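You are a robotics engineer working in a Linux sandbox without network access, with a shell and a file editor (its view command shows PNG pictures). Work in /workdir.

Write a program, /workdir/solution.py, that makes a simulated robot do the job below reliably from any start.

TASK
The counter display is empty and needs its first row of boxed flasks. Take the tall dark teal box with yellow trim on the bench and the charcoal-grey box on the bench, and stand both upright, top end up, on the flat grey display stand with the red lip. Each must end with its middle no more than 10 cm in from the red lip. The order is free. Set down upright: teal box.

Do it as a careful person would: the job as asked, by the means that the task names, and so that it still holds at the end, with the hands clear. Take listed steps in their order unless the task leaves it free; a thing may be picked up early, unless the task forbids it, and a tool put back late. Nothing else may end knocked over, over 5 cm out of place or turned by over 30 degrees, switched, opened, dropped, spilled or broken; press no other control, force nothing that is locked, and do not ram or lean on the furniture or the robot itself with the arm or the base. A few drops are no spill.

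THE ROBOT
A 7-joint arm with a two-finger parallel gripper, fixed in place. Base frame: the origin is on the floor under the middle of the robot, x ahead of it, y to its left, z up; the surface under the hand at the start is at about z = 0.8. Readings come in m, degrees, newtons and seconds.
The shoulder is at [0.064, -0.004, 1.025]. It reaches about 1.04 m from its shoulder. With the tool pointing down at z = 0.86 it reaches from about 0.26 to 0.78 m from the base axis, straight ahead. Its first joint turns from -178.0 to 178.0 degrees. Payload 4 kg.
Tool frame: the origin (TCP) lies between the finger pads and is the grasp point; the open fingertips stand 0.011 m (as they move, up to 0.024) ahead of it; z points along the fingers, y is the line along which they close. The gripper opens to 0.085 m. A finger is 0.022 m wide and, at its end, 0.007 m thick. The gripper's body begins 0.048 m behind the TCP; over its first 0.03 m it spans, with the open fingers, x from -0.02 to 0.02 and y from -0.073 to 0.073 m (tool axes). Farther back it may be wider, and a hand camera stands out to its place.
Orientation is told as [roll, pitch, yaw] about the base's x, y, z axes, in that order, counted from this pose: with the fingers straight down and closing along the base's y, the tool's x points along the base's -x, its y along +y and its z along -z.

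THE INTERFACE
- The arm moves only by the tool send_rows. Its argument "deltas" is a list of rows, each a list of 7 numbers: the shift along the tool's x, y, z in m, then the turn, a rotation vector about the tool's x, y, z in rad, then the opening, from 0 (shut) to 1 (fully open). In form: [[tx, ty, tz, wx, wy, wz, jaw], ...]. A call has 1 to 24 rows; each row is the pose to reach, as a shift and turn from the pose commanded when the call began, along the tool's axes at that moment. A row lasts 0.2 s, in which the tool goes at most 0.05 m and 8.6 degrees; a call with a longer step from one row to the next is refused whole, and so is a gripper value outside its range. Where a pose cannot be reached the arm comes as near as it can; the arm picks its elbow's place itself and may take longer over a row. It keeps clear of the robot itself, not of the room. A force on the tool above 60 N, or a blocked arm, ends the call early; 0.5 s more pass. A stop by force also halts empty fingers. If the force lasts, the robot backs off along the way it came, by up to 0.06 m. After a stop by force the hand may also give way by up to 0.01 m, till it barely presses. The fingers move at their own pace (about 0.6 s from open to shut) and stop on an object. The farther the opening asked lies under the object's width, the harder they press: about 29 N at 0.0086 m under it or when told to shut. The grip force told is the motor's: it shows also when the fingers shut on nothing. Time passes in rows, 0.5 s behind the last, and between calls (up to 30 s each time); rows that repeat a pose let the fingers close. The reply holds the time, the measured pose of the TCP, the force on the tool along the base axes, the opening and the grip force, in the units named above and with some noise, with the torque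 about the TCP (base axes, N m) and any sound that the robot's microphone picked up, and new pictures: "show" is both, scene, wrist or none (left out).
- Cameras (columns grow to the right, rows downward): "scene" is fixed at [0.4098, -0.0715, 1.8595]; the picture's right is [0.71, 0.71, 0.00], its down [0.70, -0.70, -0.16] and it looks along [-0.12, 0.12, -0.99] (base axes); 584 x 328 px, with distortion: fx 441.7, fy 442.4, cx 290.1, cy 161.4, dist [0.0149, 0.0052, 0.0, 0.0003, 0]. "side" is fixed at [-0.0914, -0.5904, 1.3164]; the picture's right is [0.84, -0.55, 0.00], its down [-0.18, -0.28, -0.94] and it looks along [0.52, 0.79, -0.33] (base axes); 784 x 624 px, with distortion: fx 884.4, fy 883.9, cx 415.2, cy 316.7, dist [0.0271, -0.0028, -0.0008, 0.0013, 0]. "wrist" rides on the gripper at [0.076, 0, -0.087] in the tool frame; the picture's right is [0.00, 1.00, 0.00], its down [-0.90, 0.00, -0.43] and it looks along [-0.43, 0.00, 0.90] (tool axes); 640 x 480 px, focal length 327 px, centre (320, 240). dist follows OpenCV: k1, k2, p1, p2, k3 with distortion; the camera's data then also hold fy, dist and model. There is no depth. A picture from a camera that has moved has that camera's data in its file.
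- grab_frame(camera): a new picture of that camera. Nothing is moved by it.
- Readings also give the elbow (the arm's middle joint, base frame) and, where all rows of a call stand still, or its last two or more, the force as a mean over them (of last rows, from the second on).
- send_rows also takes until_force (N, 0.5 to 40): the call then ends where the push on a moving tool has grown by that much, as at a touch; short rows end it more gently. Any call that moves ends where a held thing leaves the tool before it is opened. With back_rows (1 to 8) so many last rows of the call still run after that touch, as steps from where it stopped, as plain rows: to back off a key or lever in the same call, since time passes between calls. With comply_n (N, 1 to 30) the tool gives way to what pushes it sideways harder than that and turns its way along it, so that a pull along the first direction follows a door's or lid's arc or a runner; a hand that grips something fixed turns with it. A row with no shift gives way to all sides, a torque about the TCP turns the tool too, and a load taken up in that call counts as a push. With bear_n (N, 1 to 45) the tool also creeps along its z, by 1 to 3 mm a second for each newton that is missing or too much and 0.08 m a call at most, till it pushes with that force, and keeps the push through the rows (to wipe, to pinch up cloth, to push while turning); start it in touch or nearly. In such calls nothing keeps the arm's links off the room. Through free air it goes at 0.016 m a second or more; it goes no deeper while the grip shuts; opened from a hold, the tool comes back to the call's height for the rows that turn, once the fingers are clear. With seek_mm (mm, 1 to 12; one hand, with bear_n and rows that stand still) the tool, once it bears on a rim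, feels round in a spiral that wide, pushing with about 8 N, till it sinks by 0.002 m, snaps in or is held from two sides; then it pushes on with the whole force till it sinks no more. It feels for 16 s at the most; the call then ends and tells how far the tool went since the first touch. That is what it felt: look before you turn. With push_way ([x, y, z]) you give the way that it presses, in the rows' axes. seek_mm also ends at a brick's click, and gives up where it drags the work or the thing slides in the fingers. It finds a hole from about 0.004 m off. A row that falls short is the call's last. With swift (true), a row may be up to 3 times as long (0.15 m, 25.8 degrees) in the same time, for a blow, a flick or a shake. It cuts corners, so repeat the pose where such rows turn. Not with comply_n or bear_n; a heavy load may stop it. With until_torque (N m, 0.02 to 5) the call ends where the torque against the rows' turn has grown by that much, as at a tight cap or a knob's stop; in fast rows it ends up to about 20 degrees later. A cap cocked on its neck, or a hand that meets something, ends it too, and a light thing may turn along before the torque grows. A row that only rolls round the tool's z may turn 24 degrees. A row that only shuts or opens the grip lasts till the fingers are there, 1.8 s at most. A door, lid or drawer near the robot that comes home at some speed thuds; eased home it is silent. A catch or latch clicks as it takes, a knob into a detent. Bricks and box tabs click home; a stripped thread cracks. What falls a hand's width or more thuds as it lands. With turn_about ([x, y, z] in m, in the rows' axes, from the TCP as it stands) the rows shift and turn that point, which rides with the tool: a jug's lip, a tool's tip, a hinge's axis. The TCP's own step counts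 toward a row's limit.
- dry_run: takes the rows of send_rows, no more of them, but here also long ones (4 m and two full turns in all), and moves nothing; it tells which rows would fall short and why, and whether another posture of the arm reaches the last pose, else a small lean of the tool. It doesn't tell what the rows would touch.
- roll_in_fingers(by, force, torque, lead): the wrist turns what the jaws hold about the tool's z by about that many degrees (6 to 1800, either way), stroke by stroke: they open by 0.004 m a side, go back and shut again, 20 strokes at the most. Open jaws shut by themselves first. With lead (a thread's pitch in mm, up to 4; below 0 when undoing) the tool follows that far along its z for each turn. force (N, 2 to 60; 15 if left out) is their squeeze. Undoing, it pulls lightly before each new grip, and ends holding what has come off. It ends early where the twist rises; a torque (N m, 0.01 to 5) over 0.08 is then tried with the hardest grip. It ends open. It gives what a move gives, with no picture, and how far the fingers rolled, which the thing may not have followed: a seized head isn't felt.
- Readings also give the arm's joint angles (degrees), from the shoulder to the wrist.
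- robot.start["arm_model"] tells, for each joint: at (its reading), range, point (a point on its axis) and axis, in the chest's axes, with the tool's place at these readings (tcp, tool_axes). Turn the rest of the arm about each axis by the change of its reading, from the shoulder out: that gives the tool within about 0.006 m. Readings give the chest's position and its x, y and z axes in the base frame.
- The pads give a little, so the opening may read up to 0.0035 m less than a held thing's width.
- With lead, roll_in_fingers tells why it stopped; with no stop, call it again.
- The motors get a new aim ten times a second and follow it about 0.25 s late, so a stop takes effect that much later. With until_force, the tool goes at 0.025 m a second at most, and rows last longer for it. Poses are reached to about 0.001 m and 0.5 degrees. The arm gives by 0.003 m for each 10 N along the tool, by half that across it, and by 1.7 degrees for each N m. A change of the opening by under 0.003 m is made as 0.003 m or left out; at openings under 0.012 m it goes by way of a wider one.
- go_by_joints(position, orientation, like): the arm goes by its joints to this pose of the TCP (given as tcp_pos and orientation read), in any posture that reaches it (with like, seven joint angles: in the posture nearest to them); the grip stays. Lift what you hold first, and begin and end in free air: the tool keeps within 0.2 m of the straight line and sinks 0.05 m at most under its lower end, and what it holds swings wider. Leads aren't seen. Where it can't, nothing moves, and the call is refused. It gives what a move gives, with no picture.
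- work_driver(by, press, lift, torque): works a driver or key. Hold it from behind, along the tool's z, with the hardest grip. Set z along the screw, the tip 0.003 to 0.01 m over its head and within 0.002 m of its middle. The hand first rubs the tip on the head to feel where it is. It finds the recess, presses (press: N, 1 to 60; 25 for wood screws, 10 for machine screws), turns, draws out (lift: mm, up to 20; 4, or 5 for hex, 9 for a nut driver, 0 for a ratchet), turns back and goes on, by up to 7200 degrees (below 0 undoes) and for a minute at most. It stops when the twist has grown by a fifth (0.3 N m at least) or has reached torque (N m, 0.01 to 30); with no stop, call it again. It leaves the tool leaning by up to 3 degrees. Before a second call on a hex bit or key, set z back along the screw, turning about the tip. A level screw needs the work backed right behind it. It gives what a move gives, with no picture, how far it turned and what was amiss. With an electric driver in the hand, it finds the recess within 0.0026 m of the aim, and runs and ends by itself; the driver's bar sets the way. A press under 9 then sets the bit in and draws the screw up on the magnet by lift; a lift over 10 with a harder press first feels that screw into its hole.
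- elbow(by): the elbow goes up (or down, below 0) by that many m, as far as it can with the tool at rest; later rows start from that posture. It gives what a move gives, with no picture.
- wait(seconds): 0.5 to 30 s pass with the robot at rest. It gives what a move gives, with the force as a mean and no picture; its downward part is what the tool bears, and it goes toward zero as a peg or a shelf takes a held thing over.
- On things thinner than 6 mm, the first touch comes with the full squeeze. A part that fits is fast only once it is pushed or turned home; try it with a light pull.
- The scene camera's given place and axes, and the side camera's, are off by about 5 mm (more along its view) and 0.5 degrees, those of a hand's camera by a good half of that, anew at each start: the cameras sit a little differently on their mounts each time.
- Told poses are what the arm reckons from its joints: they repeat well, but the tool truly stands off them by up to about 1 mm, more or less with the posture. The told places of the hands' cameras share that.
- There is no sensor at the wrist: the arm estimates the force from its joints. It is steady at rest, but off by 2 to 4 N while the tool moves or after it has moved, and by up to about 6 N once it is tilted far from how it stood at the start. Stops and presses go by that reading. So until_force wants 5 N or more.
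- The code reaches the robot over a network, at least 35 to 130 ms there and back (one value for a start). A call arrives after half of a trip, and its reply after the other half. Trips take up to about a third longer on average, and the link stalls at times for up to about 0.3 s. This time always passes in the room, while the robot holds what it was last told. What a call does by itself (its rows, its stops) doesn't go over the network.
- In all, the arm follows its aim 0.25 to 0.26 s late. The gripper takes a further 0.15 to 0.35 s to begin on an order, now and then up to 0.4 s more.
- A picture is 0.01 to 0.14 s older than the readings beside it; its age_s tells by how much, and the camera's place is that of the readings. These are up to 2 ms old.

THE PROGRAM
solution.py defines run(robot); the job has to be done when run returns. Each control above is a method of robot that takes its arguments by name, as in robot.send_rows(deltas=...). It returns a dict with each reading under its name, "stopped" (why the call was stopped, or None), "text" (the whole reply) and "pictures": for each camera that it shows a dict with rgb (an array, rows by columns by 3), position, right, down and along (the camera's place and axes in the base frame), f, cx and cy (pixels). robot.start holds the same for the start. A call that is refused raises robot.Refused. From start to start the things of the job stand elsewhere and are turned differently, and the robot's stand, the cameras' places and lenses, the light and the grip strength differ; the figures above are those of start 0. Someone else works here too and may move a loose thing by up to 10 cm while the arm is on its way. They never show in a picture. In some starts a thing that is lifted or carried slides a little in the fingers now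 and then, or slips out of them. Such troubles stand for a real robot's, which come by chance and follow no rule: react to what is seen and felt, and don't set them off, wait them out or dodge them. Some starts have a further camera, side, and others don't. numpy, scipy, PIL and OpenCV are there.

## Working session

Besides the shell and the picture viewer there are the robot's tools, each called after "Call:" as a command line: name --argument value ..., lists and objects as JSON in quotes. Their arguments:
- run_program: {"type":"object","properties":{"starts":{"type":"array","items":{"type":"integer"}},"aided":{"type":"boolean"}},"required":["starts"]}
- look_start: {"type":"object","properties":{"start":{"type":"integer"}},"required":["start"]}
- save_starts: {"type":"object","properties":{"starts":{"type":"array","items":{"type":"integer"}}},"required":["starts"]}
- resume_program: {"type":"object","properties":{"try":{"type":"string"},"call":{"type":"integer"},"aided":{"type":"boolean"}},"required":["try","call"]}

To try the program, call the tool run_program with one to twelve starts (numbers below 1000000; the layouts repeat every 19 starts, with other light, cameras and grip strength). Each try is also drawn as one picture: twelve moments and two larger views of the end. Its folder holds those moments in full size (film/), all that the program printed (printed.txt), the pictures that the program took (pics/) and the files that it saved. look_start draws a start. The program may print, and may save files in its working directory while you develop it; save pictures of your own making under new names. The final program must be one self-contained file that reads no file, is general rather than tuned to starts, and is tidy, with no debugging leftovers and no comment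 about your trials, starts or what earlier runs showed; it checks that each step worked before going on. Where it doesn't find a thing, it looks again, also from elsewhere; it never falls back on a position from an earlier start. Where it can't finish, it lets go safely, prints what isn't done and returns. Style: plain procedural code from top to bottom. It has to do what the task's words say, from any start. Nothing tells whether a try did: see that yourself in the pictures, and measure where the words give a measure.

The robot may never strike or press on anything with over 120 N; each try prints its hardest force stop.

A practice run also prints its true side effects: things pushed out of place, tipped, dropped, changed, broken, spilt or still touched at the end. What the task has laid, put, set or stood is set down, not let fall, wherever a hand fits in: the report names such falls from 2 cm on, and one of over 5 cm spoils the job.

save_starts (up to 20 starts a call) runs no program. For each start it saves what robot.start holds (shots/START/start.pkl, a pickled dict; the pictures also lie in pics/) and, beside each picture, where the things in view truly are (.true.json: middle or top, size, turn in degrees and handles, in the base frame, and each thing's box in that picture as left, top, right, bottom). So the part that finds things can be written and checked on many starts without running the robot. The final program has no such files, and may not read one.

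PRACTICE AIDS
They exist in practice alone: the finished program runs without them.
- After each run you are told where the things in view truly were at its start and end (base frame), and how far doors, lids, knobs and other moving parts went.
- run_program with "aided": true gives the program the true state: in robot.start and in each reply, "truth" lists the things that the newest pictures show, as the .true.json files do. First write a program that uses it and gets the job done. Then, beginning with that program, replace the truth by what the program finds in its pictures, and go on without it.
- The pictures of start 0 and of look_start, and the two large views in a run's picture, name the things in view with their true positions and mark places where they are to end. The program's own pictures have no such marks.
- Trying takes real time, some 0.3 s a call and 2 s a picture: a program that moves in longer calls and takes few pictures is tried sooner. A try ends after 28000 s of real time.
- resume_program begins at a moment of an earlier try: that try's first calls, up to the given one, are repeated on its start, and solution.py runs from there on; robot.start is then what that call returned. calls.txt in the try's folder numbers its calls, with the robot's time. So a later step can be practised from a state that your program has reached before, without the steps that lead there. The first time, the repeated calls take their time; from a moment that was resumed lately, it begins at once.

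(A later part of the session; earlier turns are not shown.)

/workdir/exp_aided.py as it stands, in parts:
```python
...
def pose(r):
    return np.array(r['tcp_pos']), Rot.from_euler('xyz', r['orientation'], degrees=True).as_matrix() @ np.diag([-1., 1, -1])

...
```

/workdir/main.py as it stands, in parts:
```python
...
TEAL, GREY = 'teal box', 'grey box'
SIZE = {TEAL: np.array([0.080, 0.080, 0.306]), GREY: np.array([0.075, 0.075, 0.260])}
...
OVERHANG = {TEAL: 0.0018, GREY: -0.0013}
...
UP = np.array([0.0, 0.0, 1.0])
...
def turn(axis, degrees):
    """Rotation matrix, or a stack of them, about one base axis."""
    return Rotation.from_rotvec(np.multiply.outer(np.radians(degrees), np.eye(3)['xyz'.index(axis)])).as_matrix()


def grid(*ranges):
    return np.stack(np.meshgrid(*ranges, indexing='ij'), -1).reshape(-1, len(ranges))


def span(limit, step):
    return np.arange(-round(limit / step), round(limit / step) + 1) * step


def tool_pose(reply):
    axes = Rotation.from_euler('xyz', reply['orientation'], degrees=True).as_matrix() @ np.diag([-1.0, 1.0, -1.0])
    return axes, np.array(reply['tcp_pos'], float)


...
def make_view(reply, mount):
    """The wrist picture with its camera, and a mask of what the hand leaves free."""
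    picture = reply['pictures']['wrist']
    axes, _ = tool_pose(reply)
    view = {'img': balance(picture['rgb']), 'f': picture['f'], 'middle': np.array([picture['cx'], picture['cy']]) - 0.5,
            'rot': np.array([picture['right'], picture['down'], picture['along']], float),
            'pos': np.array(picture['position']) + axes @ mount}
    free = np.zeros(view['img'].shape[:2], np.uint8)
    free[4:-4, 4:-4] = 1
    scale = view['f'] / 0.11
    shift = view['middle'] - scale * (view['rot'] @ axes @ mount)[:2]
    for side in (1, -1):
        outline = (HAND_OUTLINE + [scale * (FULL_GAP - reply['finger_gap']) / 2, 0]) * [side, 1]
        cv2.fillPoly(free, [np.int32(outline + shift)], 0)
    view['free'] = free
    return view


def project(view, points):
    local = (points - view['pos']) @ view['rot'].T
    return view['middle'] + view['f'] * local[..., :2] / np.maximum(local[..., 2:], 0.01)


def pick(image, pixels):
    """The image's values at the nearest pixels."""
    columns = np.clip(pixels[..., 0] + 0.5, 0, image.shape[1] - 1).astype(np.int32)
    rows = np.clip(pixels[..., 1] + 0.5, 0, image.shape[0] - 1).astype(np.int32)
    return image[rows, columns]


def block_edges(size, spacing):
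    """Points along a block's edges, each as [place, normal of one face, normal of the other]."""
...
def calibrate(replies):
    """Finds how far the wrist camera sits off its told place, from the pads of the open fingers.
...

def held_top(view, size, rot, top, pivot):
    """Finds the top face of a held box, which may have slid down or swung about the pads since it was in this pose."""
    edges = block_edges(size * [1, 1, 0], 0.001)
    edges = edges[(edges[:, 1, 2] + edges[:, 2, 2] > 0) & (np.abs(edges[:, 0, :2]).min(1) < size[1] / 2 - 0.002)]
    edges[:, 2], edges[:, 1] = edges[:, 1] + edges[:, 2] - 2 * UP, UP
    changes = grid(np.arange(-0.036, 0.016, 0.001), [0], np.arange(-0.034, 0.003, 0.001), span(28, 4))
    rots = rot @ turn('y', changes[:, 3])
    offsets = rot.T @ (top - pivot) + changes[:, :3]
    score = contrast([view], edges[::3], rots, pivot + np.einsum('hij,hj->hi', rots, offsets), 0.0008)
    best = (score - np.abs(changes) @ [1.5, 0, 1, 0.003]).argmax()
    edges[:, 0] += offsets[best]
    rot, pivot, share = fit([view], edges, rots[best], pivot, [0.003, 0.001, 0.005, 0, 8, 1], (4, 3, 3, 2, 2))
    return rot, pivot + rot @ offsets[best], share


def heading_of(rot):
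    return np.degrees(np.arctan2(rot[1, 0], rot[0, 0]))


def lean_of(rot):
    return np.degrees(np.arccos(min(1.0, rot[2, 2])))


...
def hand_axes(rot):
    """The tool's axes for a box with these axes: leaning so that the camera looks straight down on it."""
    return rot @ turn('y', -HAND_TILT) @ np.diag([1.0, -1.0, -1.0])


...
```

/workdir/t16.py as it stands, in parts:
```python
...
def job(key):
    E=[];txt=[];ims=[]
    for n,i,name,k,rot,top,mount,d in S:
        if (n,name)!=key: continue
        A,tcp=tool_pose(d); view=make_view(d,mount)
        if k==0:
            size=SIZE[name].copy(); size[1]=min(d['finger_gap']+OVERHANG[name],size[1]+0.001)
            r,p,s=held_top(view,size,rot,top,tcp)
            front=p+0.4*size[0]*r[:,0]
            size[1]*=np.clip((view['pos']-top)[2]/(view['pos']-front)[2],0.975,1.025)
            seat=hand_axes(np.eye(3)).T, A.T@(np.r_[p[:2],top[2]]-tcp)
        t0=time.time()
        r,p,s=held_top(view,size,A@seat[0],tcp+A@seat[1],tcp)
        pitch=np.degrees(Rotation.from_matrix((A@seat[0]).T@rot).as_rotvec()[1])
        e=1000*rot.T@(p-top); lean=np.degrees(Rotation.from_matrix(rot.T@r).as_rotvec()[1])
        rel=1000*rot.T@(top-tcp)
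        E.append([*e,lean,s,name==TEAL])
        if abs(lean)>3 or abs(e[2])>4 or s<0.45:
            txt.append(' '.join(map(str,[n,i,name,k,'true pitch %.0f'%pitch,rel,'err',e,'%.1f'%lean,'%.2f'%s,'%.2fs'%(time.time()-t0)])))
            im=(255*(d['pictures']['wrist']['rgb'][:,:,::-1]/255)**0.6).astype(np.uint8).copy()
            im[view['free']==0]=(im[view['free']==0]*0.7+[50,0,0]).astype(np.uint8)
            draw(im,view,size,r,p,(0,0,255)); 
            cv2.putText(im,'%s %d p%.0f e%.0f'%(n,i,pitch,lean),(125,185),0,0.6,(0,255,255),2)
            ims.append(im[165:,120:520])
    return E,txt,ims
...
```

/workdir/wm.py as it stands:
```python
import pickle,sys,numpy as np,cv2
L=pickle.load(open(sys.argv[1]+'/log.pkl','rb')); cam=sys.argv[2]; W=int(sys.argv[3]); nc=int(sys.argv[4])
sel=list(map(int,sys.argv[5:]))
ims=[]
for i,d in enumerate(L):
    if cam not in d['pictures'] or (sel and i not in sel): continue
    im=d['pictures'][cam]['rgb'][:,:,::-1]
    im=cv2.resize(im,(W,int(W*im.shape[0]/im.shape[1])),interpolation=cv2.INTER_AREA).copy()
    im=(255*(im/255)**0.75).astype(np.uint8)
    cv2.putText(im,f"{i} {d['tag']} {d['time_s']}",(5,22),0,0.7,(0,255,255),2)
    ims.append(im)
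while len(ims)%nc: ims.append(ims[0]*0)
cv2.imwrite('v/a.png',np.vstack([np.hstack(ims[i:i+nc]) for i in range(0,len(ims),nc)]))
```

View /workdir/v/a.png

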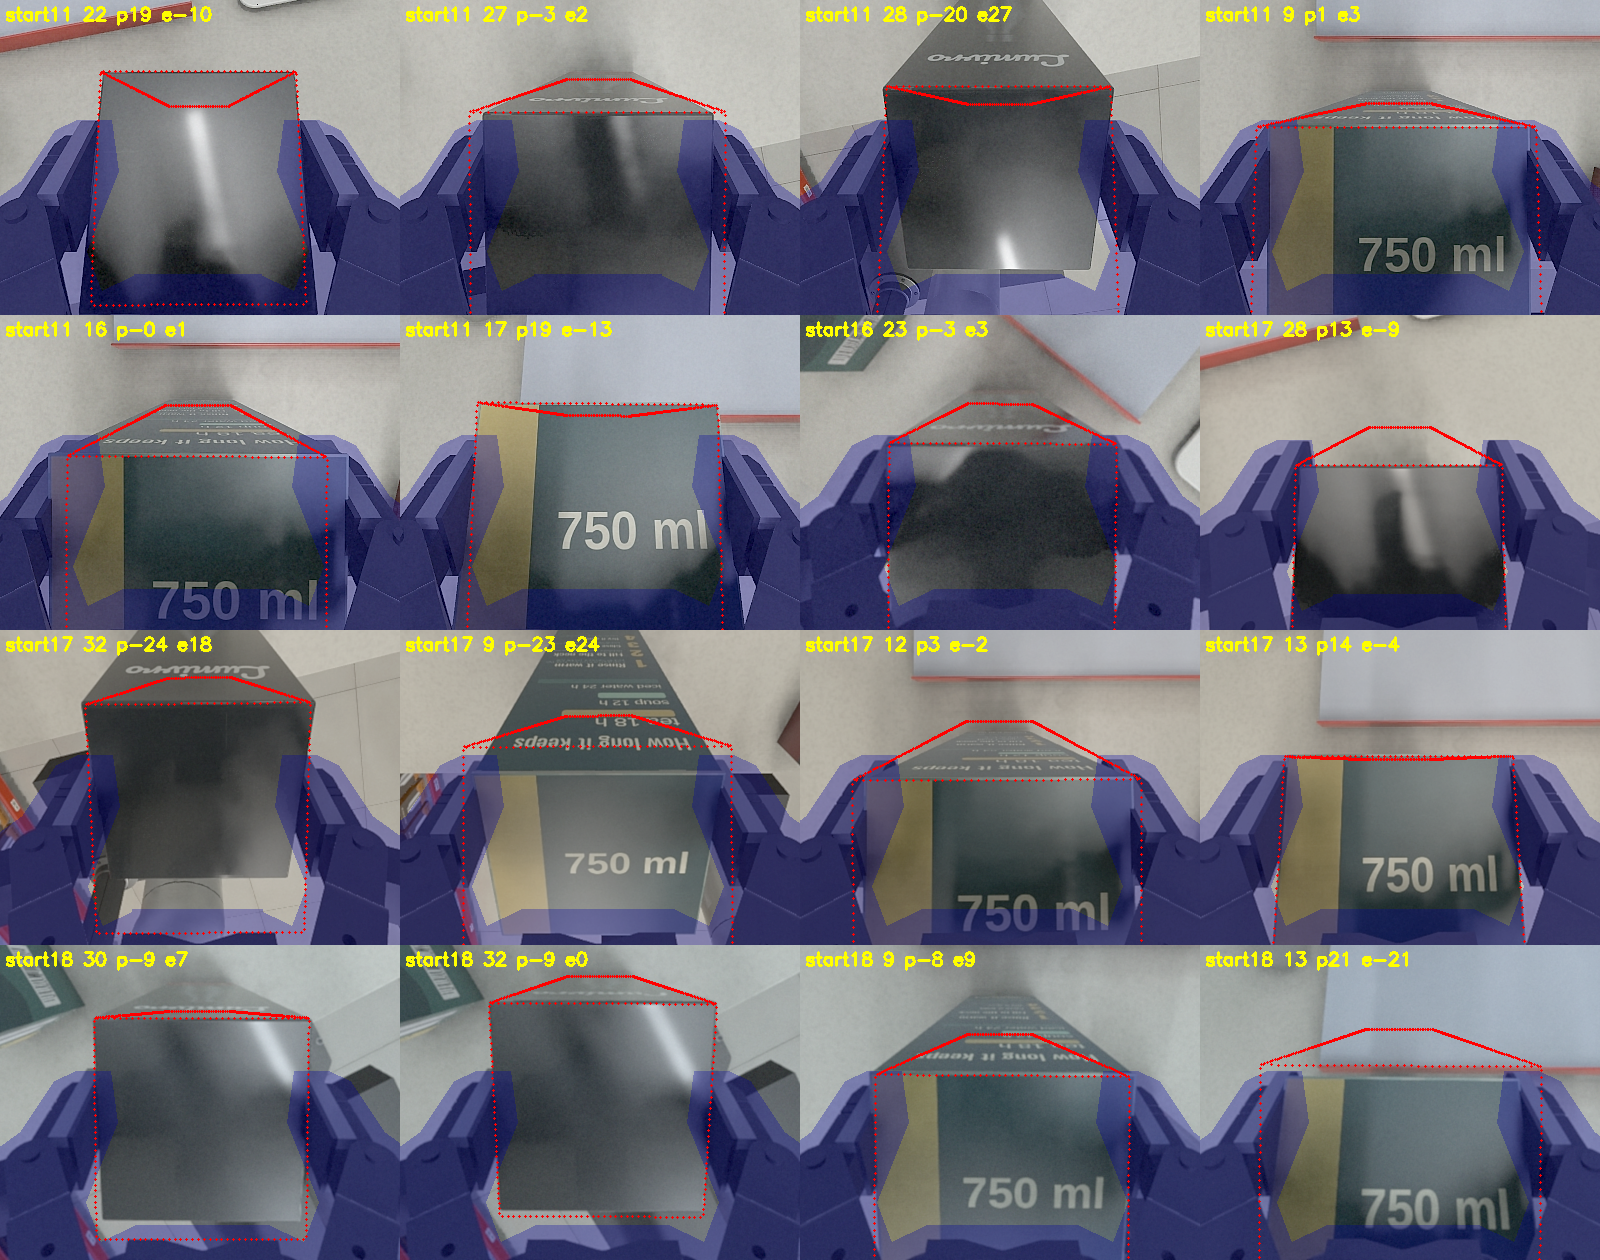

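```bash
cd /workdir && cp main.py v/main_v1.py && python - <<'E'
s=open('/workdir/main.py').read()
a=s.index('def held_top('); b=s.index('def heading_of')
new='''def line_support(slopes, starts, ends):
    """How well the picture's edges bear out each line (pixels): above 0 where they do, and more for a long one."""
    lengths = np.linalg.norm(ends - starts, axis=-1) + 1e-6
    ways = np.float32((ends - starts) / lengths[..., None])[..., None, :]
    found = pick(slopes, starts[..., None, :] + (ends - starts)[..., None, :] * np.linspace(0.03, 0.97, 20)[:, None])
    across = (found[..., 0] * ways[..., 1] - found[..., 1] * ways[..., 0]) ** 2
    return lengths * (found[..., 2] * across ** 6 - found[..., 3]).mean(-1)


def held_top(view, size, rot, top):
    """Finds a held box, which may have slid or swung between the pads since it was in this pose.

    Gives its axes, the middle of its top, and how clearly it was seen (up to about 1).
    """
    img = cv2.GaussianBlur(np.log(view['img'] + 0.05), (0, 0), 0.8)
    slopes = np.stack(np.gradient(img, axis=(1, 0)), -1)
    slopes = np.take_along_axis(slopes, (slopes ** 2).sum(3).argmax(2)[..., None, None], 2)[:, :, 0]
    steep = np.linalg.norm(slopes, axis=2) + 1e-6
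    slopes = np.dstack([slopes / steep[..., None], np.tanh(steep / 0.03), np.full_like(steep, 0.3)])
    slopes[round(view['middle'][1]) + 215:] = slopes[:2] = 0

    ray = top + rot[:, 0] * size[0] / 2 - view['pos']
    side = rot[:, 1] * (ray @ rot[:, 1])
    rays = (rot @ turn('y', np.arange(-14, 28, 0.15)) @ rot.T) @ (ray - side)
    ends = [project(view, view['pos'] + side + rays + way * 0.3 * size[1] * rot[:, 1]) for way in (-1, 1)]
    support = line_support(slopes, *ends) + 2 * pick(np.dstack([steep]), (ends[0] + ends[1]) / 2)[:, 0]
    peaks = np.flatnonzero(support == cv2.dilate(support, np.ones(9)).ravel())
    rays = rays[peaks[np.argsort(-support[peaks])[:6]]]

    changes = grid(np.arange(len(rays)), np.arange(0.88, 1.45, 0.007), span(30, 1))
    fronts = view['pos'] + side + rays[changes[:, 0].astype(int)] * changes[:, 1:2]
    rots = rot @ turn('y', changes[:, 2])
    corners = np.array([[0, -0.5, 0], [0, 0.5, 0], [-1, -0.5, 0], [-1, 0.5, 0], [0, -0.5, -1], [0, 0.5, -1]]) * size
    pixels = project(view, fronts[:, None] + corners @ rots.transpose(0, 2, 1))
    support = line_support(slopes, pixels[:, [0, 0, 1, 2, 0, 1, 4]], pixels[:, [1, 2, 3, 3, 4, 5, 5]])
    support[:, 4:] *= (((view['pos'] - fronts) * rots[:, :, 0]).sum(1) > 0.003)[:, None]
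    best = (support.sum(1) - 1.0 * np.abs(changes[:, 2])).argmax()
    return rots[best], fronts[best] - rots[best][:, 0] * size[0] / 2, support[best, :3].sum() / 400


'''
open('/workdir/main.py','w').write(s[:a]+new+s[b:])
t=open('/workdir/t16.py').read()
t=t.replace('held_top(view,size,rot,top,tcp)','held_top(view,size,rot,top)').replace('tcp+A@seat[1],tcp)','tcp+A@seat[1])').replace('Pool(8)','Pool(2)')
t=t.replace("            im[view['free']==0]=(im[view['free']==0]*0.7+[50,0,0]).astype(np.uint8)\n","")
open('/workdir/t16.py','w').write(t)
E
OMP_NUM_THREADS=1 python t16.py
```

```text
start11 22 grey box 1 true pitch 19 [-2.9 -0.5  0.6] err [0.2 1.2 2.8] 4.1 0.75 0.26s
start11 24 grey box 3 true pitch 6 [ 3.   0.2 12.2] err [-0.5  0.5  2.6] 3.1 0.76 0.26s
start11 25 grey box 4 true pitch 1 [-5.3  0.2  4.3] err [-0.4  0.5  3.5] 4.7 0.69 0.25s
start11 26 grey box 5 true pitch 13 [-5.2  0.3  6. ] err [-0.2  0.4 -2.2] -4.3 0.66 0.26s
start11 29 grey box 8 true pitch 3 [-3.1 -0.2  4.6] err [0.3 0.8 3.2] 3.3 0.71 0.28s
start11 11 teal box 5 true pitch 11 [-5.4 -0.2  2.4] err [ 0.7  0.2 -7.4] -14.2 0.74 0.24s
start16 27 grey box 6 true pitch -1 [-2.2 -0.2  7.5] err [ 0.   0.3 -0.3] -4.0 0.71 0.26s
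start17 24 grey box 3 true pitch 11 [-10.   -0.3   7.9] err [ 0.4  0.6 -1.7] -4.9 0.95 0.29s
start17 13 teal box 7 true pitch 14 [-23.7   0.1  -0.4] err [-0.1 -0.5 -1.8] -5.9 0.75 0.27s
start18 6 teal box 0 true pitch 0 [-3.9  0.2 20.8] err [-0.7  0.  -0.7] -3.0 0.99 0.29s
start18 13 teal box 7 true pitch 21 [-28.2   0.7   5.9] err [ 0.2 -0.5 -7.5] -12.7 0.58 0.28s
start2 26 grey box 5 true pitch 25 [-4.4  0.3  0.4] err [-1.3  0.8 -1.4] -5.5 0.71 0.30s
start2 8 teal box 2 true pitch -2 [-19.3   0.8   8.1] err [-0.9 -0.1 -4.6] -0.4 0.70 0.38s
start2 9 teal box 3 true pitch 19 [-6.7 -0.2 -3.6] err [ 1.6  0.8 -5. ] -4.5 0.86 0.31s
start2 15 teal box 9 true pitch 11 [-0.6  1.1 -1.3] err [ 0.5 -0.4 -4.7] -3.0 0.85 0.31s
start2 17 teal box 11 true pitch 20 [6.6 0.5 0.1] err [-0.4  0.1 -2. ] -4.6 0.82 0.32s
start41 31 grey box 10 true pitch 1 [ 5.6 -0.3 -0.4] err [-1.   0.   0.8] -3.8 0.91 0.28s
start41 9 teal box 3 true pitch 15 [-27.5   0.   -2.6] err [-1.  -0.   0.3] -3.6 0.83 0.29s
start47 9 teal box 3 true pitch 22 [-30.1  -0.4   1.6] err [ 1.5  0.5 -8.8] -13.5 0.58 0.28s
start47 10 teal box 4 true pitch 0 [-7.1 -0.2 17.9] err [-0.7  0.5 -0.9] -3.2 0.98 0.28s
start8 6 teal box 0 true pitch -0 [-4.  -0.4 20.4] err [ 0.7 -0.  -0.7] -3.6 1.04 0.36s
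start8 17 teal box 11 true pitch 11 [-10.2  -0.3   1.8] err [ 0.6 -0.2 -5.6] -11.3 0.64 0.30s
bad>3 21 bad>6 4 z>4 7
208 [-0.19  0.11  0.14 -0.3   0.78  0.  ] [0.66 0.39 1.24 1.62 0.14 0.  ]
208 [-0.59 -0.02 -0.55 -0.15  0.98  1.  ] [0.77 0.3  1.75 2.77 0.14 0.  ]
```

View /workdir/v/a.png

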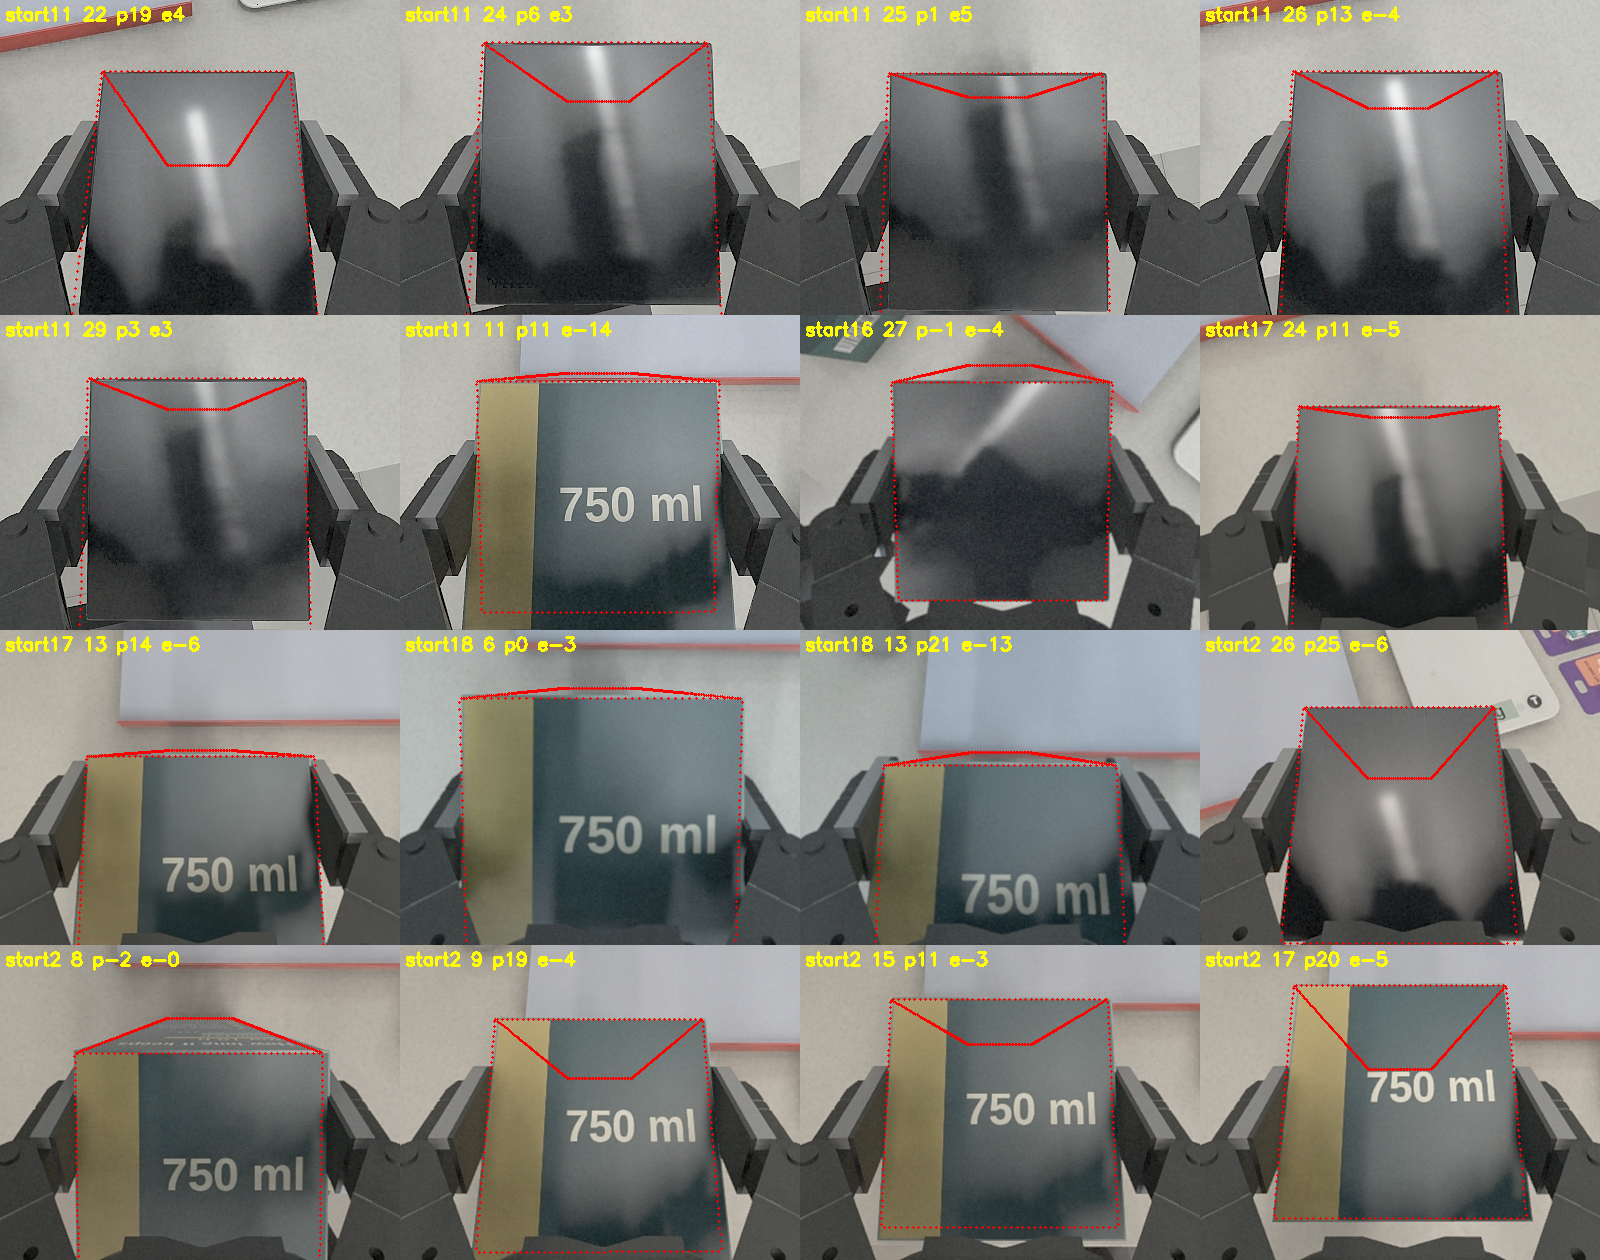

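```bash
cd /workdir && python - <<'E'
s=open('/workdir/main.py').read()
a=s.index('def line_support('); b=s.index('def heading_of')
new='''def edge_chart(view):
    """For each pixel: the way across the edge there, how clear that edge is, and what a line has to beat."""
    slopes = np.stack(np.gradient(cv2.GaussianBlur(np.log(view['img'] + 0.05), (0, 0), 0.8), axis=(1, 0)), -1)
    slopes = np.take_along_axis(slopes, (slopes ** 2).sum(3).argmax(2)[..., None, None], 2)[:, :, 0]
    steep = np.linalg.norm(slopes, axis=2) + 1e-6
    chart = np.dstack([slopes / steep[..., None], (np.tanh(steep / 0.02) + np.tanh(steep / 0.15)) / 1.5, 0.3 + 0 * steep])
    chart[round(view['middle'][1]) + 215:] = chart[:2] = 0
    return chart


def line_support(chart, starts, ends):
    """How well the picture's edges bear out each line (pixels): above 0 where they do, and more for a long one."""
    lengths = np.linalg.norm(ends - starts, axis=-1) + 1e-6
    ways = np.float32((ends - starts) / lengths[..., None])[..., None, :]
    found = pick(chart, starts[..., None, :] + (ends - starts)[..., None, :] * np.linspace(0.03, 0.97, 20)[:, None])
    across = (found[..., 0] * ways[..., 1] - found[..., 1] * ways[..., 0]) ** 2
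    return lengths * (found[..., 2] * across ** 6 - found[..., 3]).mean(-1)


def top_support(view, chart, size, rots, fronts):
    """The support for the edges of a box's top and front faces, for poses given by the edge between these."""
    corners = np.array([[0, -0.5, 0], [0, 0.5, 0], [-1, -0.5, 0], [-1, 0.5, 0], [0, -0.5, -1], [0, 0.5, -1]]) * size
    pixels = project(view, fronts[:, None] + corners @ rots.transpose(0, 2, 1))
    support = line_support(chart, pixels[:, [0, 0, 1, 2, 0, 1, 4]], pixels[:, [1, 2, 3, 3, 4, 5, 5]])
    facing = np.clip(((view['pos'] - fronts) * rots[:, :, 0]).sum(1) / 0.012 - 0.25, 0, 1)
    return support @ [1, 1, 1, 0.5, 0, 0, 0] + facing * (support @ [0, 0, 0, 0, 0.7, 0.7, 0.7])


def held_top(view, size, rot, top):
    """Finds a held box, which may have slid or swung between the pads since it was in this pose.

    Gives its axes, the middle of its top, and how clearly it was seen (about 1 when well).
    """
    chart = edge_chart(view)
    ray = rot.T @ (top - view['pos']) + [size[0] / 2, 0, 0]
    rays = turn('y', np.arange(-14, 28, 0.15)) @ ray
    ends = [project(view, view['pos'] + (rays + [0, side * size[1], 0]) @ rot.T) for side in (-0.3, 0.3)]
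    support = line_support(chart, *ends)
    peaks = np.flatnonzero(support == cv2.dilate(support, np.ones(9)).ravel())
    rays = rays[peaks[np.argsort(-support[peaks])[:5]]]
    changes = grid(np.arange(len(rays)), np.arange(0.88, 1.45, 0.008), span(30, 1.25))
    rays = rays[changes[:, 0].astype(int)] * changes[:, 1:2] ** [1, 0, 1]
    rots, fronts, swings = rot @ turn('y', changes[:, 2]), view['pos'] + rays @ rot.T, changes[:, 2]
    steps = grid(*[(0, -1, 1)] * 5) * [0.0002, 0.0003, 0.0005, 0.7, 0.4]
    for _ in range(7):
        support = top_support(view, chart, size, rots, fronts) - np.abs(swings)
        best = support.argmax()
        rot, front = rots[best], fronts[best]
        rots, fronts = rot @ turn('y', steps[:, 3]) @ turn('z', steps[:, 4]), front + steps[:, :3] @ rot.T
        swings = swings[best] + steps[:, 3]
    return rot, front - rot[:, 0] * size[0] / 2, support[best] / 500


'''
open('/workdir/main.py','w').write(s[:a]+new+s[b:])
t=open('/workdir/t16.py').read()
t=t.replace("seat=hand_axes(np.eye(3)).T,","seat=hand_axes(turn('z',heading_of(rot.T@r))).T @ np.eye(3) if 0 else A.T@turn('z',heading_of(r)),")
open('/workdir/t16.py','w').write(t)
E
OMP_NUM_THREADS=1 python t16.py
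```

```text
start16 6 teal box 0 true pitch 0 [-3.8  0.  20.5] err [-0.8  0.6 -1.3] -3.7 0.98 0.16s
start17 24 grey box 3 true pitch 11 [-10.   -0.3   7.9] err [ 0.9  0.8 -1.6] -3.1 1.07 0.20s
start18 33 grey box 12 true pitch 1 [-2.8 -0.4 -1.9] err [ 0.3 -0.4  0.4] -3.2 0.97 0.20s
start18 13 teal box 7 true pitch 21 [-28.2   0.7   5.9] err [ 0.2 -0.8  0.6] 4.3 0.74 0.19s
start47 9 teal box 3 true pitch 22 [-30.1  -0.4   1.6] err [ 1.3  0.6 -0.8] 3.5 0.77 0.14s
bad>3 5 bad>6 0 z>4 0
208 [-0.18  0.16  0.17 -0.1   1.04  0.  ] [0.59 0.5  0.77 0.93 0.13 0.  ]
208 [-0.62  0.04 -0.77 -0.22  1.1   1.  ] [1.12 0.41 0.87 1.12 0.13 0.  ]
```

View /workdir/v/a.png

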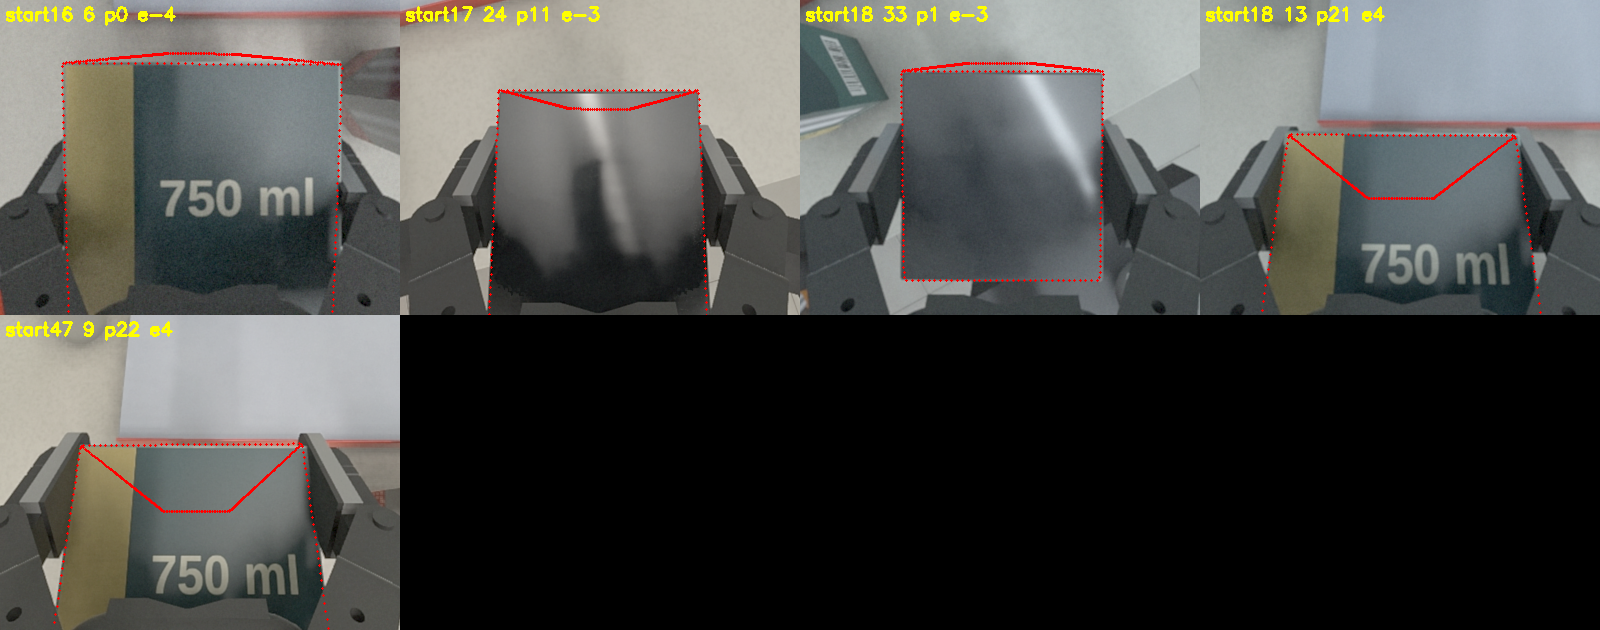

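```bash
cd /workdir && cat > mk8.py <<'E'
import pickle,glob
from main import *
out=[]
for f in sorted(glob.glob('runs/00[3478]_*/log.pkl')):
    L=pickle.load(open(f,'rb'))
    mount=calibrate([d for d in L if d['tag']=='survey'][:3])[1]
    seq=None
    for i,d in enumerate(L):
        TT={t['name']:t for t in d['truth']}
        if d['tag']=='grip':
            name,tn=(TEAL,'flask box') if d['finger_gap']>0.0765 else (GREY,'sipper box')
            seq=[]; 
            if tn in TT: out.append((f[5:-8],name,mount,seq))
        if d['tag'] in('grip','lift','carry','rise','cross','lost','set_down','check_hold') and d['grip_force']>3 and seq is not None and tn in TT:
            e={kk:d[kk] for kk in ('orientation','tcp_pos','finger_gap','tag')}; e['pictures']={'wrist':d['pictures']['wrist']}
            seq.append((i,e,TT[tn]))
pickle.dump(out,open('v/set8.pkl','wb'))
E
python mk8.py; cat > t17.py <<'E'
import pickle,glob,time,sys
from main import *
from multiprocessing import Pool
np.set_printoptions(precision=1,suppress=True)
S=pickle.load(open('v/set8.pkl','rb'))
def draw(im,view,size,r,p,col):
    e=block_edges(size,0.002); e=e[(e[:,0,2]>size[2]/2-1e-6)|(e[:,0,0]>size[0]/2-1e-6)]
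    for q in project(view,(e[:,0]-UP*size[2]/2)@r.T+p): cv2.circle(im,(int(q[0]+.5),int(q[1]+.5)),1,col,-1)
def job(j):
    E=[];txt=[];ims=[]
    n,name,mount,seq=S[j]
    for i,d,t in seq:
        A,tcp=tool_pose(d); view=make_view(d,mount)
        if abs(lean_of(A@hand_axes(np.eye(3)).T@np.eye(3)))>90: pass
        if d['tag']=='grip':
            h=np.degrees(np.arctan2(A[0,1],-A[1,1])); rot=turn('z',h)
            top=t['centre']+UP*SIZE[name][2]/2
            size=SIZE[name].copy(); size[1]=min(d['finger_gap']+OVERHANG[name],size[1]+0.001)
            r,p,s=held_top(view,size,rot,top)
            front=p+0.5*size[0]*r[:,0]
            ratio=(view['pos']-top)[2]/(view['pos']-front)[2]
            size[1]*=np.clip(ratio,0.975,1.025)
            seat=A.T@turn('z',heading_of(r)), A.T@(np.r_[p[:2],top[2]]-tcp)
        r,p,s=held_top(view,size,A@seat[0],tcp+A@seat[1])
        mid=p-r[:,2]*size[2]/2
        e=1000*(mid-t['centre']); tilt=lean_of(r)
        rel=1000*(A@seat[0]).T@(p-tcp-A@seat[1])
        E.append([*e,tilt-t['tilt'],s,name==TEAL,ratio])
        if abs(tilt-t['tilt'])>2.5 or abs(e[2])>3 or s<0.6 or t['tilt']>4 or abs(rel[0])>3:
            txt.append(' '.join(map(str,[n,i,d['tag'],name,'tilt %.1f/%d'%(tilt,t['tilt']),'rel',rel,'err',e,'%.2f'%s,'%.3f'%ratio])))
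            if abs(tilt-t['tilt'])>2.5 or abs(e[2])>3 or s<0.6:
                im=(255*(d['pictures']['wrist']['rgb'][:,:,::-1]/255)**0.6).astype(np.uint8).copy()
                draw(im,view,size,r,p,(0,0,255)); 
                cv2.putText(im,'%s %d %.0f/%d'%(n,i,tilt,t['tilt']),(125,185),0,0.6,(0,255,255),2)
                ims.append(im[165:,120:520])
    return E,txt,ims
R=Pool(2).map(job,range(len(S)))
E=np.array(sum([r[0] for r in R],[])); print('\n'.join(sum([r[1] for r in R],[])))
ims=sum([r[2] for r in R],[])[:16]
if ims:
    while len(ims)%4: ims.append(ims[0]*0)
    cv2.imwrite('v/a.png',np.vstack([np.hstack(ims[i:i+4]) for i in range(0,len(ims),4)]))
np.set_printoptions(precision=3)
print('bad>3',(abs(E[:,3])>3).sum(),'bad>6',(abs(E[:,3])>6).sum(),'z>4',(abs(E[:,2])>4).sum())
for k in (0,1): print(len(E),np.median(E[E[:,5]==k],0),np.std(E[E[:,5]==k],0))
E
OMP_NUM_THREADS=1 python t17.py
```

```text
003_start0 12 lift grey box tilt 4.5/0 rel [0.1 0.3 2.4] err [-7.   7.8  3.2] 0.91 0.982
003_start10 7 carry teal box tilt 21.0/22 rel [  3.5  -0.  -24.4] err [ 1.3 -0.3 -1.4] 1.08 0.998
003_start10 13 carry grey box tilt 8.6/9 rel [ 2.2  0.  -5.8] err [ 0.  -1.3 -1.5] 1.11 1.011
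003_start3 13 carry grey box tilt 2.6/0 rel [-0.5  0.5 -5.5] err [ 4.4  1.4 -1.4] 0.98 1.016
003_start6 14 lost grey box tilt 0.2/0 rel [  4.4   0.1 -24.4] err [-0.3 -1.4 -1.7] 1.29 0.990
003_start9 6 lift teal box tilt 3.8/1 rel [ 0.1  0.  -4.7] err [ 5.9 -0.4 -1.2] 1.12 1.013
003_start9 13 carry grey box tilt 24.6/26 rel [  5.3  -0.3 -25.4] err [ 1.3 -0.2 -2.4] 1.17 1.008
004_start14 8 rise teal box tilt 4.4/1 rel [-0.2 -0.6 -3.7] err [ 8.2 -0.7 -1.4] 0.96 1.002
004_start17 7 carry teal box tilt 4.2/1 rel [ 0.1 -0.  -4.1] err [ 7.6  0.5 -1.9] 1.10 1.011
004_start17 8 rise teal box tilt 4.3/1 rel [ 0.1  0.3 -4.1] err [ 6.9  0.4 -2.5] 1.12 1.011
004_start18 7 carry teal box tilt 4.2/1 rel [-0.3  0.3 -3. ] err [ 8.  -0.2 -0.8] 0.98 0.984
004_start18 8 rise teal box tilt 4.2/1 rel [-0.5  0.3 -3.1] err [ 8.1 -0.2 -1.3] 1.00 0.984
004_start5 24 carry teal box tilt 22.2/22 rel [-8.1  0.3 -6.8] err [-0.2  1.  -1.2] 1.59 1.011
004_start5 25 rise teal box tilt 20.8/20 rel [-8.5 -0.  -7. ] err [-1.2  0.8 -1.3] 1.63 1.011
004_start5 26 cross teal box tilt 17.5/18 rel [-6.2 -0.  -9.3] err [-0.8  0.2 -2. ] 1.54 1.011
004_start6 7 carry teal box tilt 1.5/1 rel [ -3.1  -0.  -13.9] err [-1.9 -1.7 -0.6] 1.15 0.994
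004_start6 16 lost teal box tilt 0.4/0 rel [  6.7  -0.3 -14.6] err [ 0.  -0.3 -0.6] 1.27 0.992
004_start6 17 lost teal box tilt 0.4/0 rel [  6.7  -0.3 -14.6] err [ 0.  -0.3 -0.6] 1.28 0.992
004_start6 25 cross teal box tilt 3.9/1 rel [ 0.2 -0.3 -3.5] err [ 6.4 -0.2 -1. ] 1.13 0.997
004_start9 7 lost teal box tilt 0.5/0 rel [  4.6   0.  -15.1] err [ 0.7  0.5 -2.4] 1.18 1.011
004_start9 8 lost teal box tilt 0.3/0 rel [  4.6   0.  -15.1] err [ 0.4  0.5 -2.4] 1.17 1.011
004_start9 13 lift teal box tilt 3.4/0 rel [ 0.4 -0.6 -3.7] err [ 8.  -0.3 -0.4] 1.06 1.003
004_start9 14 carry teal box tilt 3.4/0 rel [ 0.  -0.9 -4.4] err [ 7.7 -0.6 -0.8] 1.09 1.003
004_start9 15 rise teal box tilt 3.4/0 rel [ 0.2 -0.9 -3.9] err [ 7.4 -0.9 -0.6] 1.06 1.003
004_start9 20 grip grey box tilt 2.5/0 rel [ 0.1  0.3 -1.1] err [ 5.5 -0.8 -1. ] 1.00 1.014
007_start5 17 grip grey box tilt 3.2/0 rel [ 0.   0.  -0.2] err [ 6.7 -2.3  0. ] 1.05 0.995
007_start5 20 carry grey box tilt 3.1/0 rel [ 0.1  0.  -1.1] err [ 7.  -1.7 -0.8] 1.07 0.995
007_start5 23 carry grey box tilt 4.0/0 rel [-0.3  0.  -1.1] err [ 7.9 -0.8 -0.9] 1.00 0.995
007_start5 25 carry grey box tilt 4.4/0 rel [-0.3  0.  -1.9] err [ 9.9 -1.2 -1.4] 0.98 0.995
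008_start1 26 carry grey box tilt 2.9/0 rel [ -1.6  -0.6 -23.4] err [ 5.9 -0.9  0.2] 1.12 1.002
008_start10 21 carry grey box tilt 0.3/1 rel [-17.   -0.  -13.5] err [-1.4 -1.3 -1.3] 1.07 0.992
008_start10 22 set_down grey box tilt 16.4/16 rel [-16.7  -0.  -13.6] err [-1.5 -1.4 -0.9] 0.95 0.992
008_start10 23 set_down grey box tilt 21.9/22 rel [-17.   -0.  -13.4] err [-1.2 -1.1 -0.6] 0.92 0.992
008_start10 24 set_down grey box tilt 22.0/22 rel [-17.   -0.6 -12.8] err [-1.1 -1.5 -0.7] 0.97 0.992
008_start16 21 carry teal box tilt 3.1/0 rel [ 0.3 -0.  -1.7] err [ 7.4 -0.  -1.4] 1.01 0.999
008_start16 33 carry grey box tilt 2.6/0 rel [-0.4 -0.3 -1.6] err [ 4.9 -0.2 -1. ] 0.82 1.005
008_start16 34 carry grey box tilt 2.7/0 rel [-0.6 -0.6 -1.9] err [ 5.5  0.1 -1.6] 0.89 1.005
008_start16 35 carry grey box tilt 3.4/0 rel [-0.2 -0.3 -1.8] err [ 7.3  0.1 -1.5] 0.84 1.005
008_start20 23 carry grey box tilt 2.5/0 rel [-0.1 -0.   0.9] err [-5.5  0.9  0.6] 1.08 0.993
008_start21 8 carry teal box tilt 1.0/0 rel [ -5.  -0. -15.] err [-3.4  0.9 -0.8] 1.10 1.003
008_start21 29 carry grey box tilt 1.3/0 rel [ 7.7  0.  -0.1] err [ 4.9 -0.   0.1] 1.09 1.000
008_start23 20 carry grey box tilt 3.7/0 rel [ 0.2 -0.3  1.1] err [-6.7  4.3  1. ] 0.98 1.000
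008_start23 25 carry grey box tilt 2.7/0 rel [-0.1 -0.3 -0.8] err [ 4.8  0.  -0.1] 1.06 1.000
008_start23 27 set_down grey box tilt 3.1/0 rel [-0.8 -0.3 -0.6] err [ 6.8 -0.5 -0.6] 1.00 1.000
008_start26 17 grip grey box tilt 2.5/0 rel [-0.1  0.  -1.6] err [ 5.7 -1.2 -1.5] 0.93 1.000
008_start26 18 carry grey box tilt 2.5/0 rel [ 0.1  0.  -1.6] err [ 5.8 -1.  -1.1] 0.92 1.000
008_start6 17 grip grey box tilt 4.2/0 rel [ 0.5 -0.6 -2.2] err [-8.7  3.7 -1.8] 0.95 1.048
008_start6 18 carry grey box tilt 4.5/0 rel [ 0.6 -0.3 -1.8] err [-8.9  4.  -1.7] 0.94 1.048
008_start6 25 grip grey box tilt 3.7/0 rel [ 0.   0.  -0.3] err [ 7.3 -2.5 -0.1] 0.76 1.050
008_start6 29 carry grey box tilt 7.4/0 rel [ 0.5 -0.   1.9] err [-17.8  -0.1   3.2] 0.81 1.050
bad>3 21 bad>6 1 z>4 0
431 [ 0.701  0.007 -0.589  0.713  1.037  0.     1.   ] [3.255 1.169 1.053 1.101 0.109 0.    0.015]
431 [ 0.667 -0.005 -0.499  0.7    1.15   1.     1.002] [3.012 0.621 0.819 0.937 0.094 0.    0.01 ]
```

View /workdir/v/a.png

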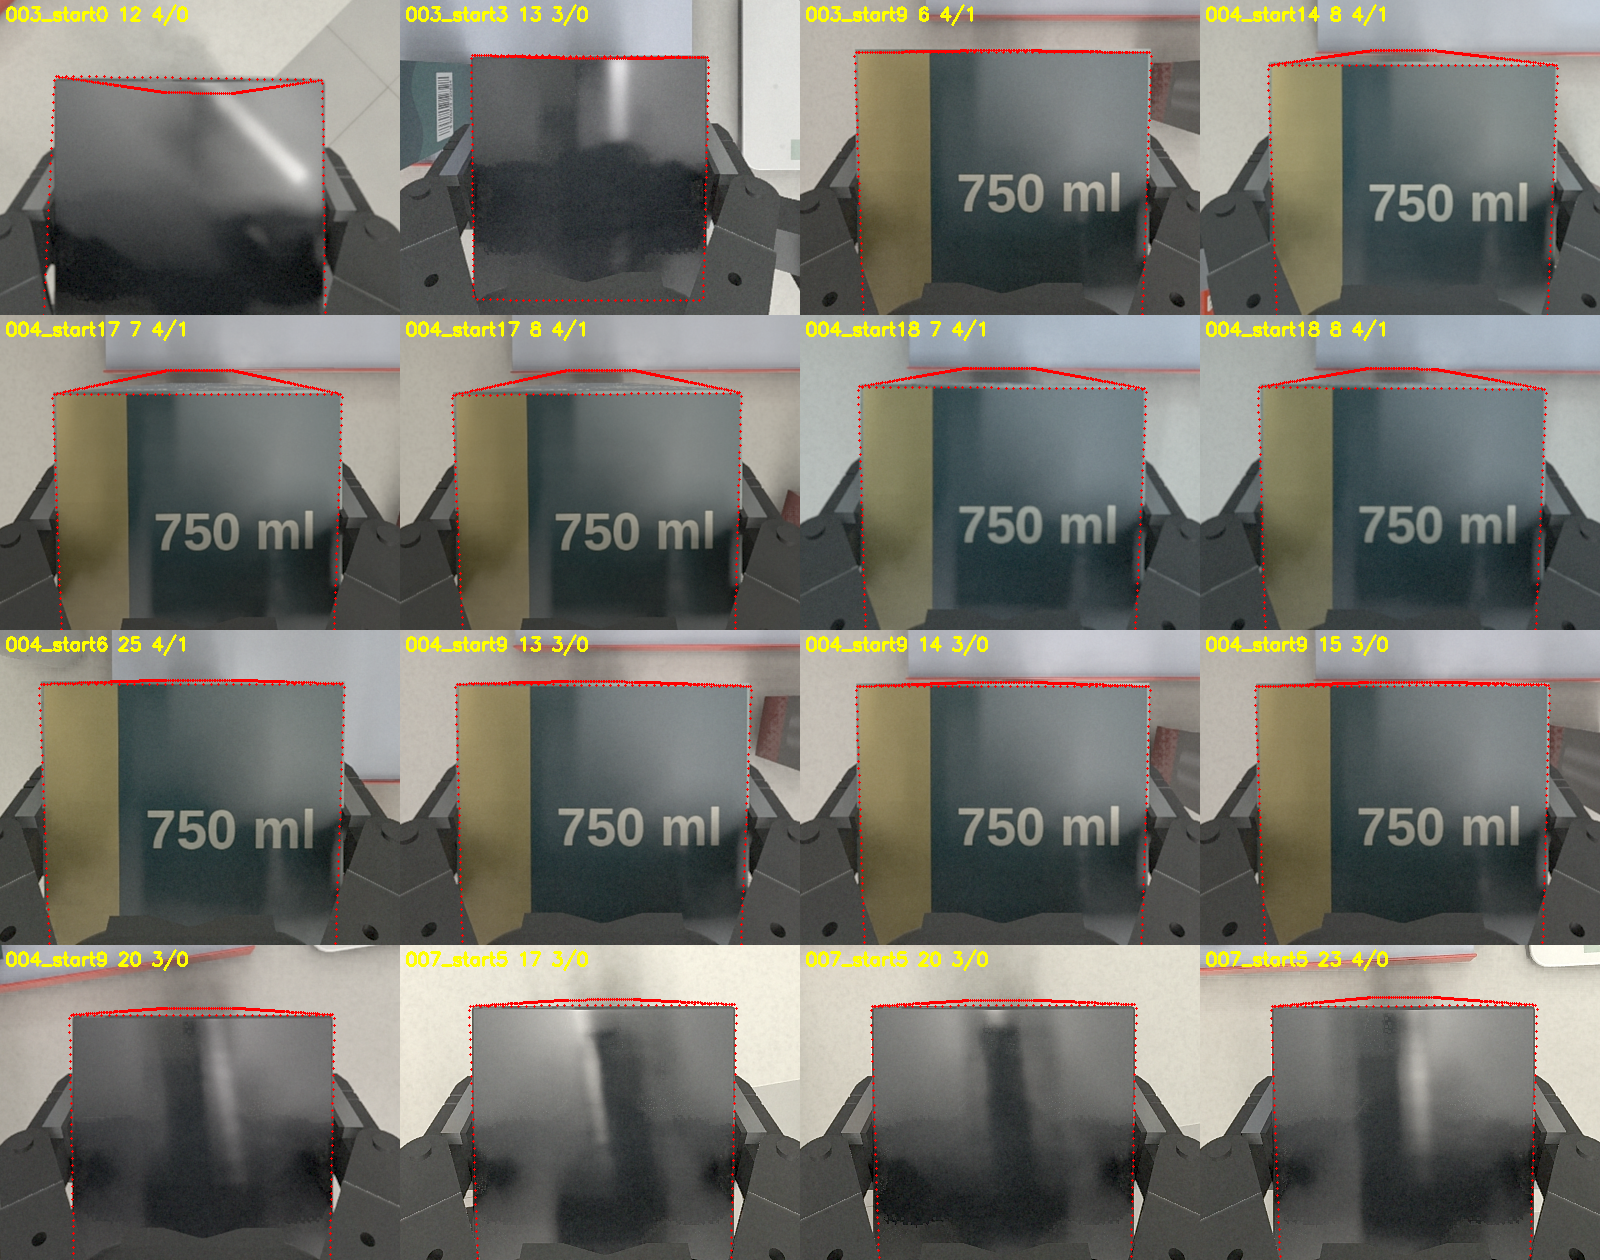

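```bash
cd /workdir && python wm.py runs/008_start6 wrist 560 3 16 17 18 25 28 29 && cp v/a.png v/b.png; grep -n -A1 "grip\b" runs/008_start6/out.txt | cut -c1-140 | tail -22; grep calibrate runs/008_start6/out.txt
```

```text
15:- grip 20.6 [0.433,0.2496,1.1296] F [-0.1,0.7,1.9] 0.0851 0.0  
16:- grip 23.0 [0.433,0.2495,1.0841] F [-0.4,0.4,2.1] 0.0851 0.0  
17:6 grip 24.4 [0.4329,0.2495,1.0862] F [0.3,0.6,3.9] 0.0788 22.3  [([0.43,0.25,0.953],0),([0.395,0.017,0.93],0)]
18-  held_top: 0.81 lean 0.1
--
49:- grip 53.3 [0.3977,0.0145,1.0823] F [0.0,0.1,0.0] 0.0851 0.2  
50:- grip 55.6 [0.3981,0.014,1.0375] F [-0.4,0.3,1.3] 0.0851 0.1  
51:17 grip 57.2 [0.3984,0.0144,1.0385] F [0.6,0.6,3.9] 0.0731 22.2  [([0.602,0.24,0.975],0),([0.395,0.017,0.93],0)]
52-  held_top: 0.96 lean 0.4
--
73:- grip 79.0 [0.4426,0.037,1.0826] F [-0.5,2.0,1.1] 0.0851 0.0  
74:- grip 81.4 [0.4425,0.0372,1.0375] F [-1.5,1.4,2.1] 0.0851 0.0  
75:25 grip 83.3 [0.4427,0.0371,1.0386] F [-0.3,1.7,3.6] 0.0728 18.7  [([0.602,0.24,0.975],0),([0.44,0.039,0.93],0)]
76-  held_top: 0.92 lean 0.6
  calibrate: 0.86 [-0.0036  0.0017  0.0007]
  calibrate: 0.86 [-0.0032  0.002   0.0009]
  calibrate: 0.86 [-0.0036  0.0018  0.0007]
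  calibrate: 0.86 [-0.0038  0.0019  0.001 ]
```

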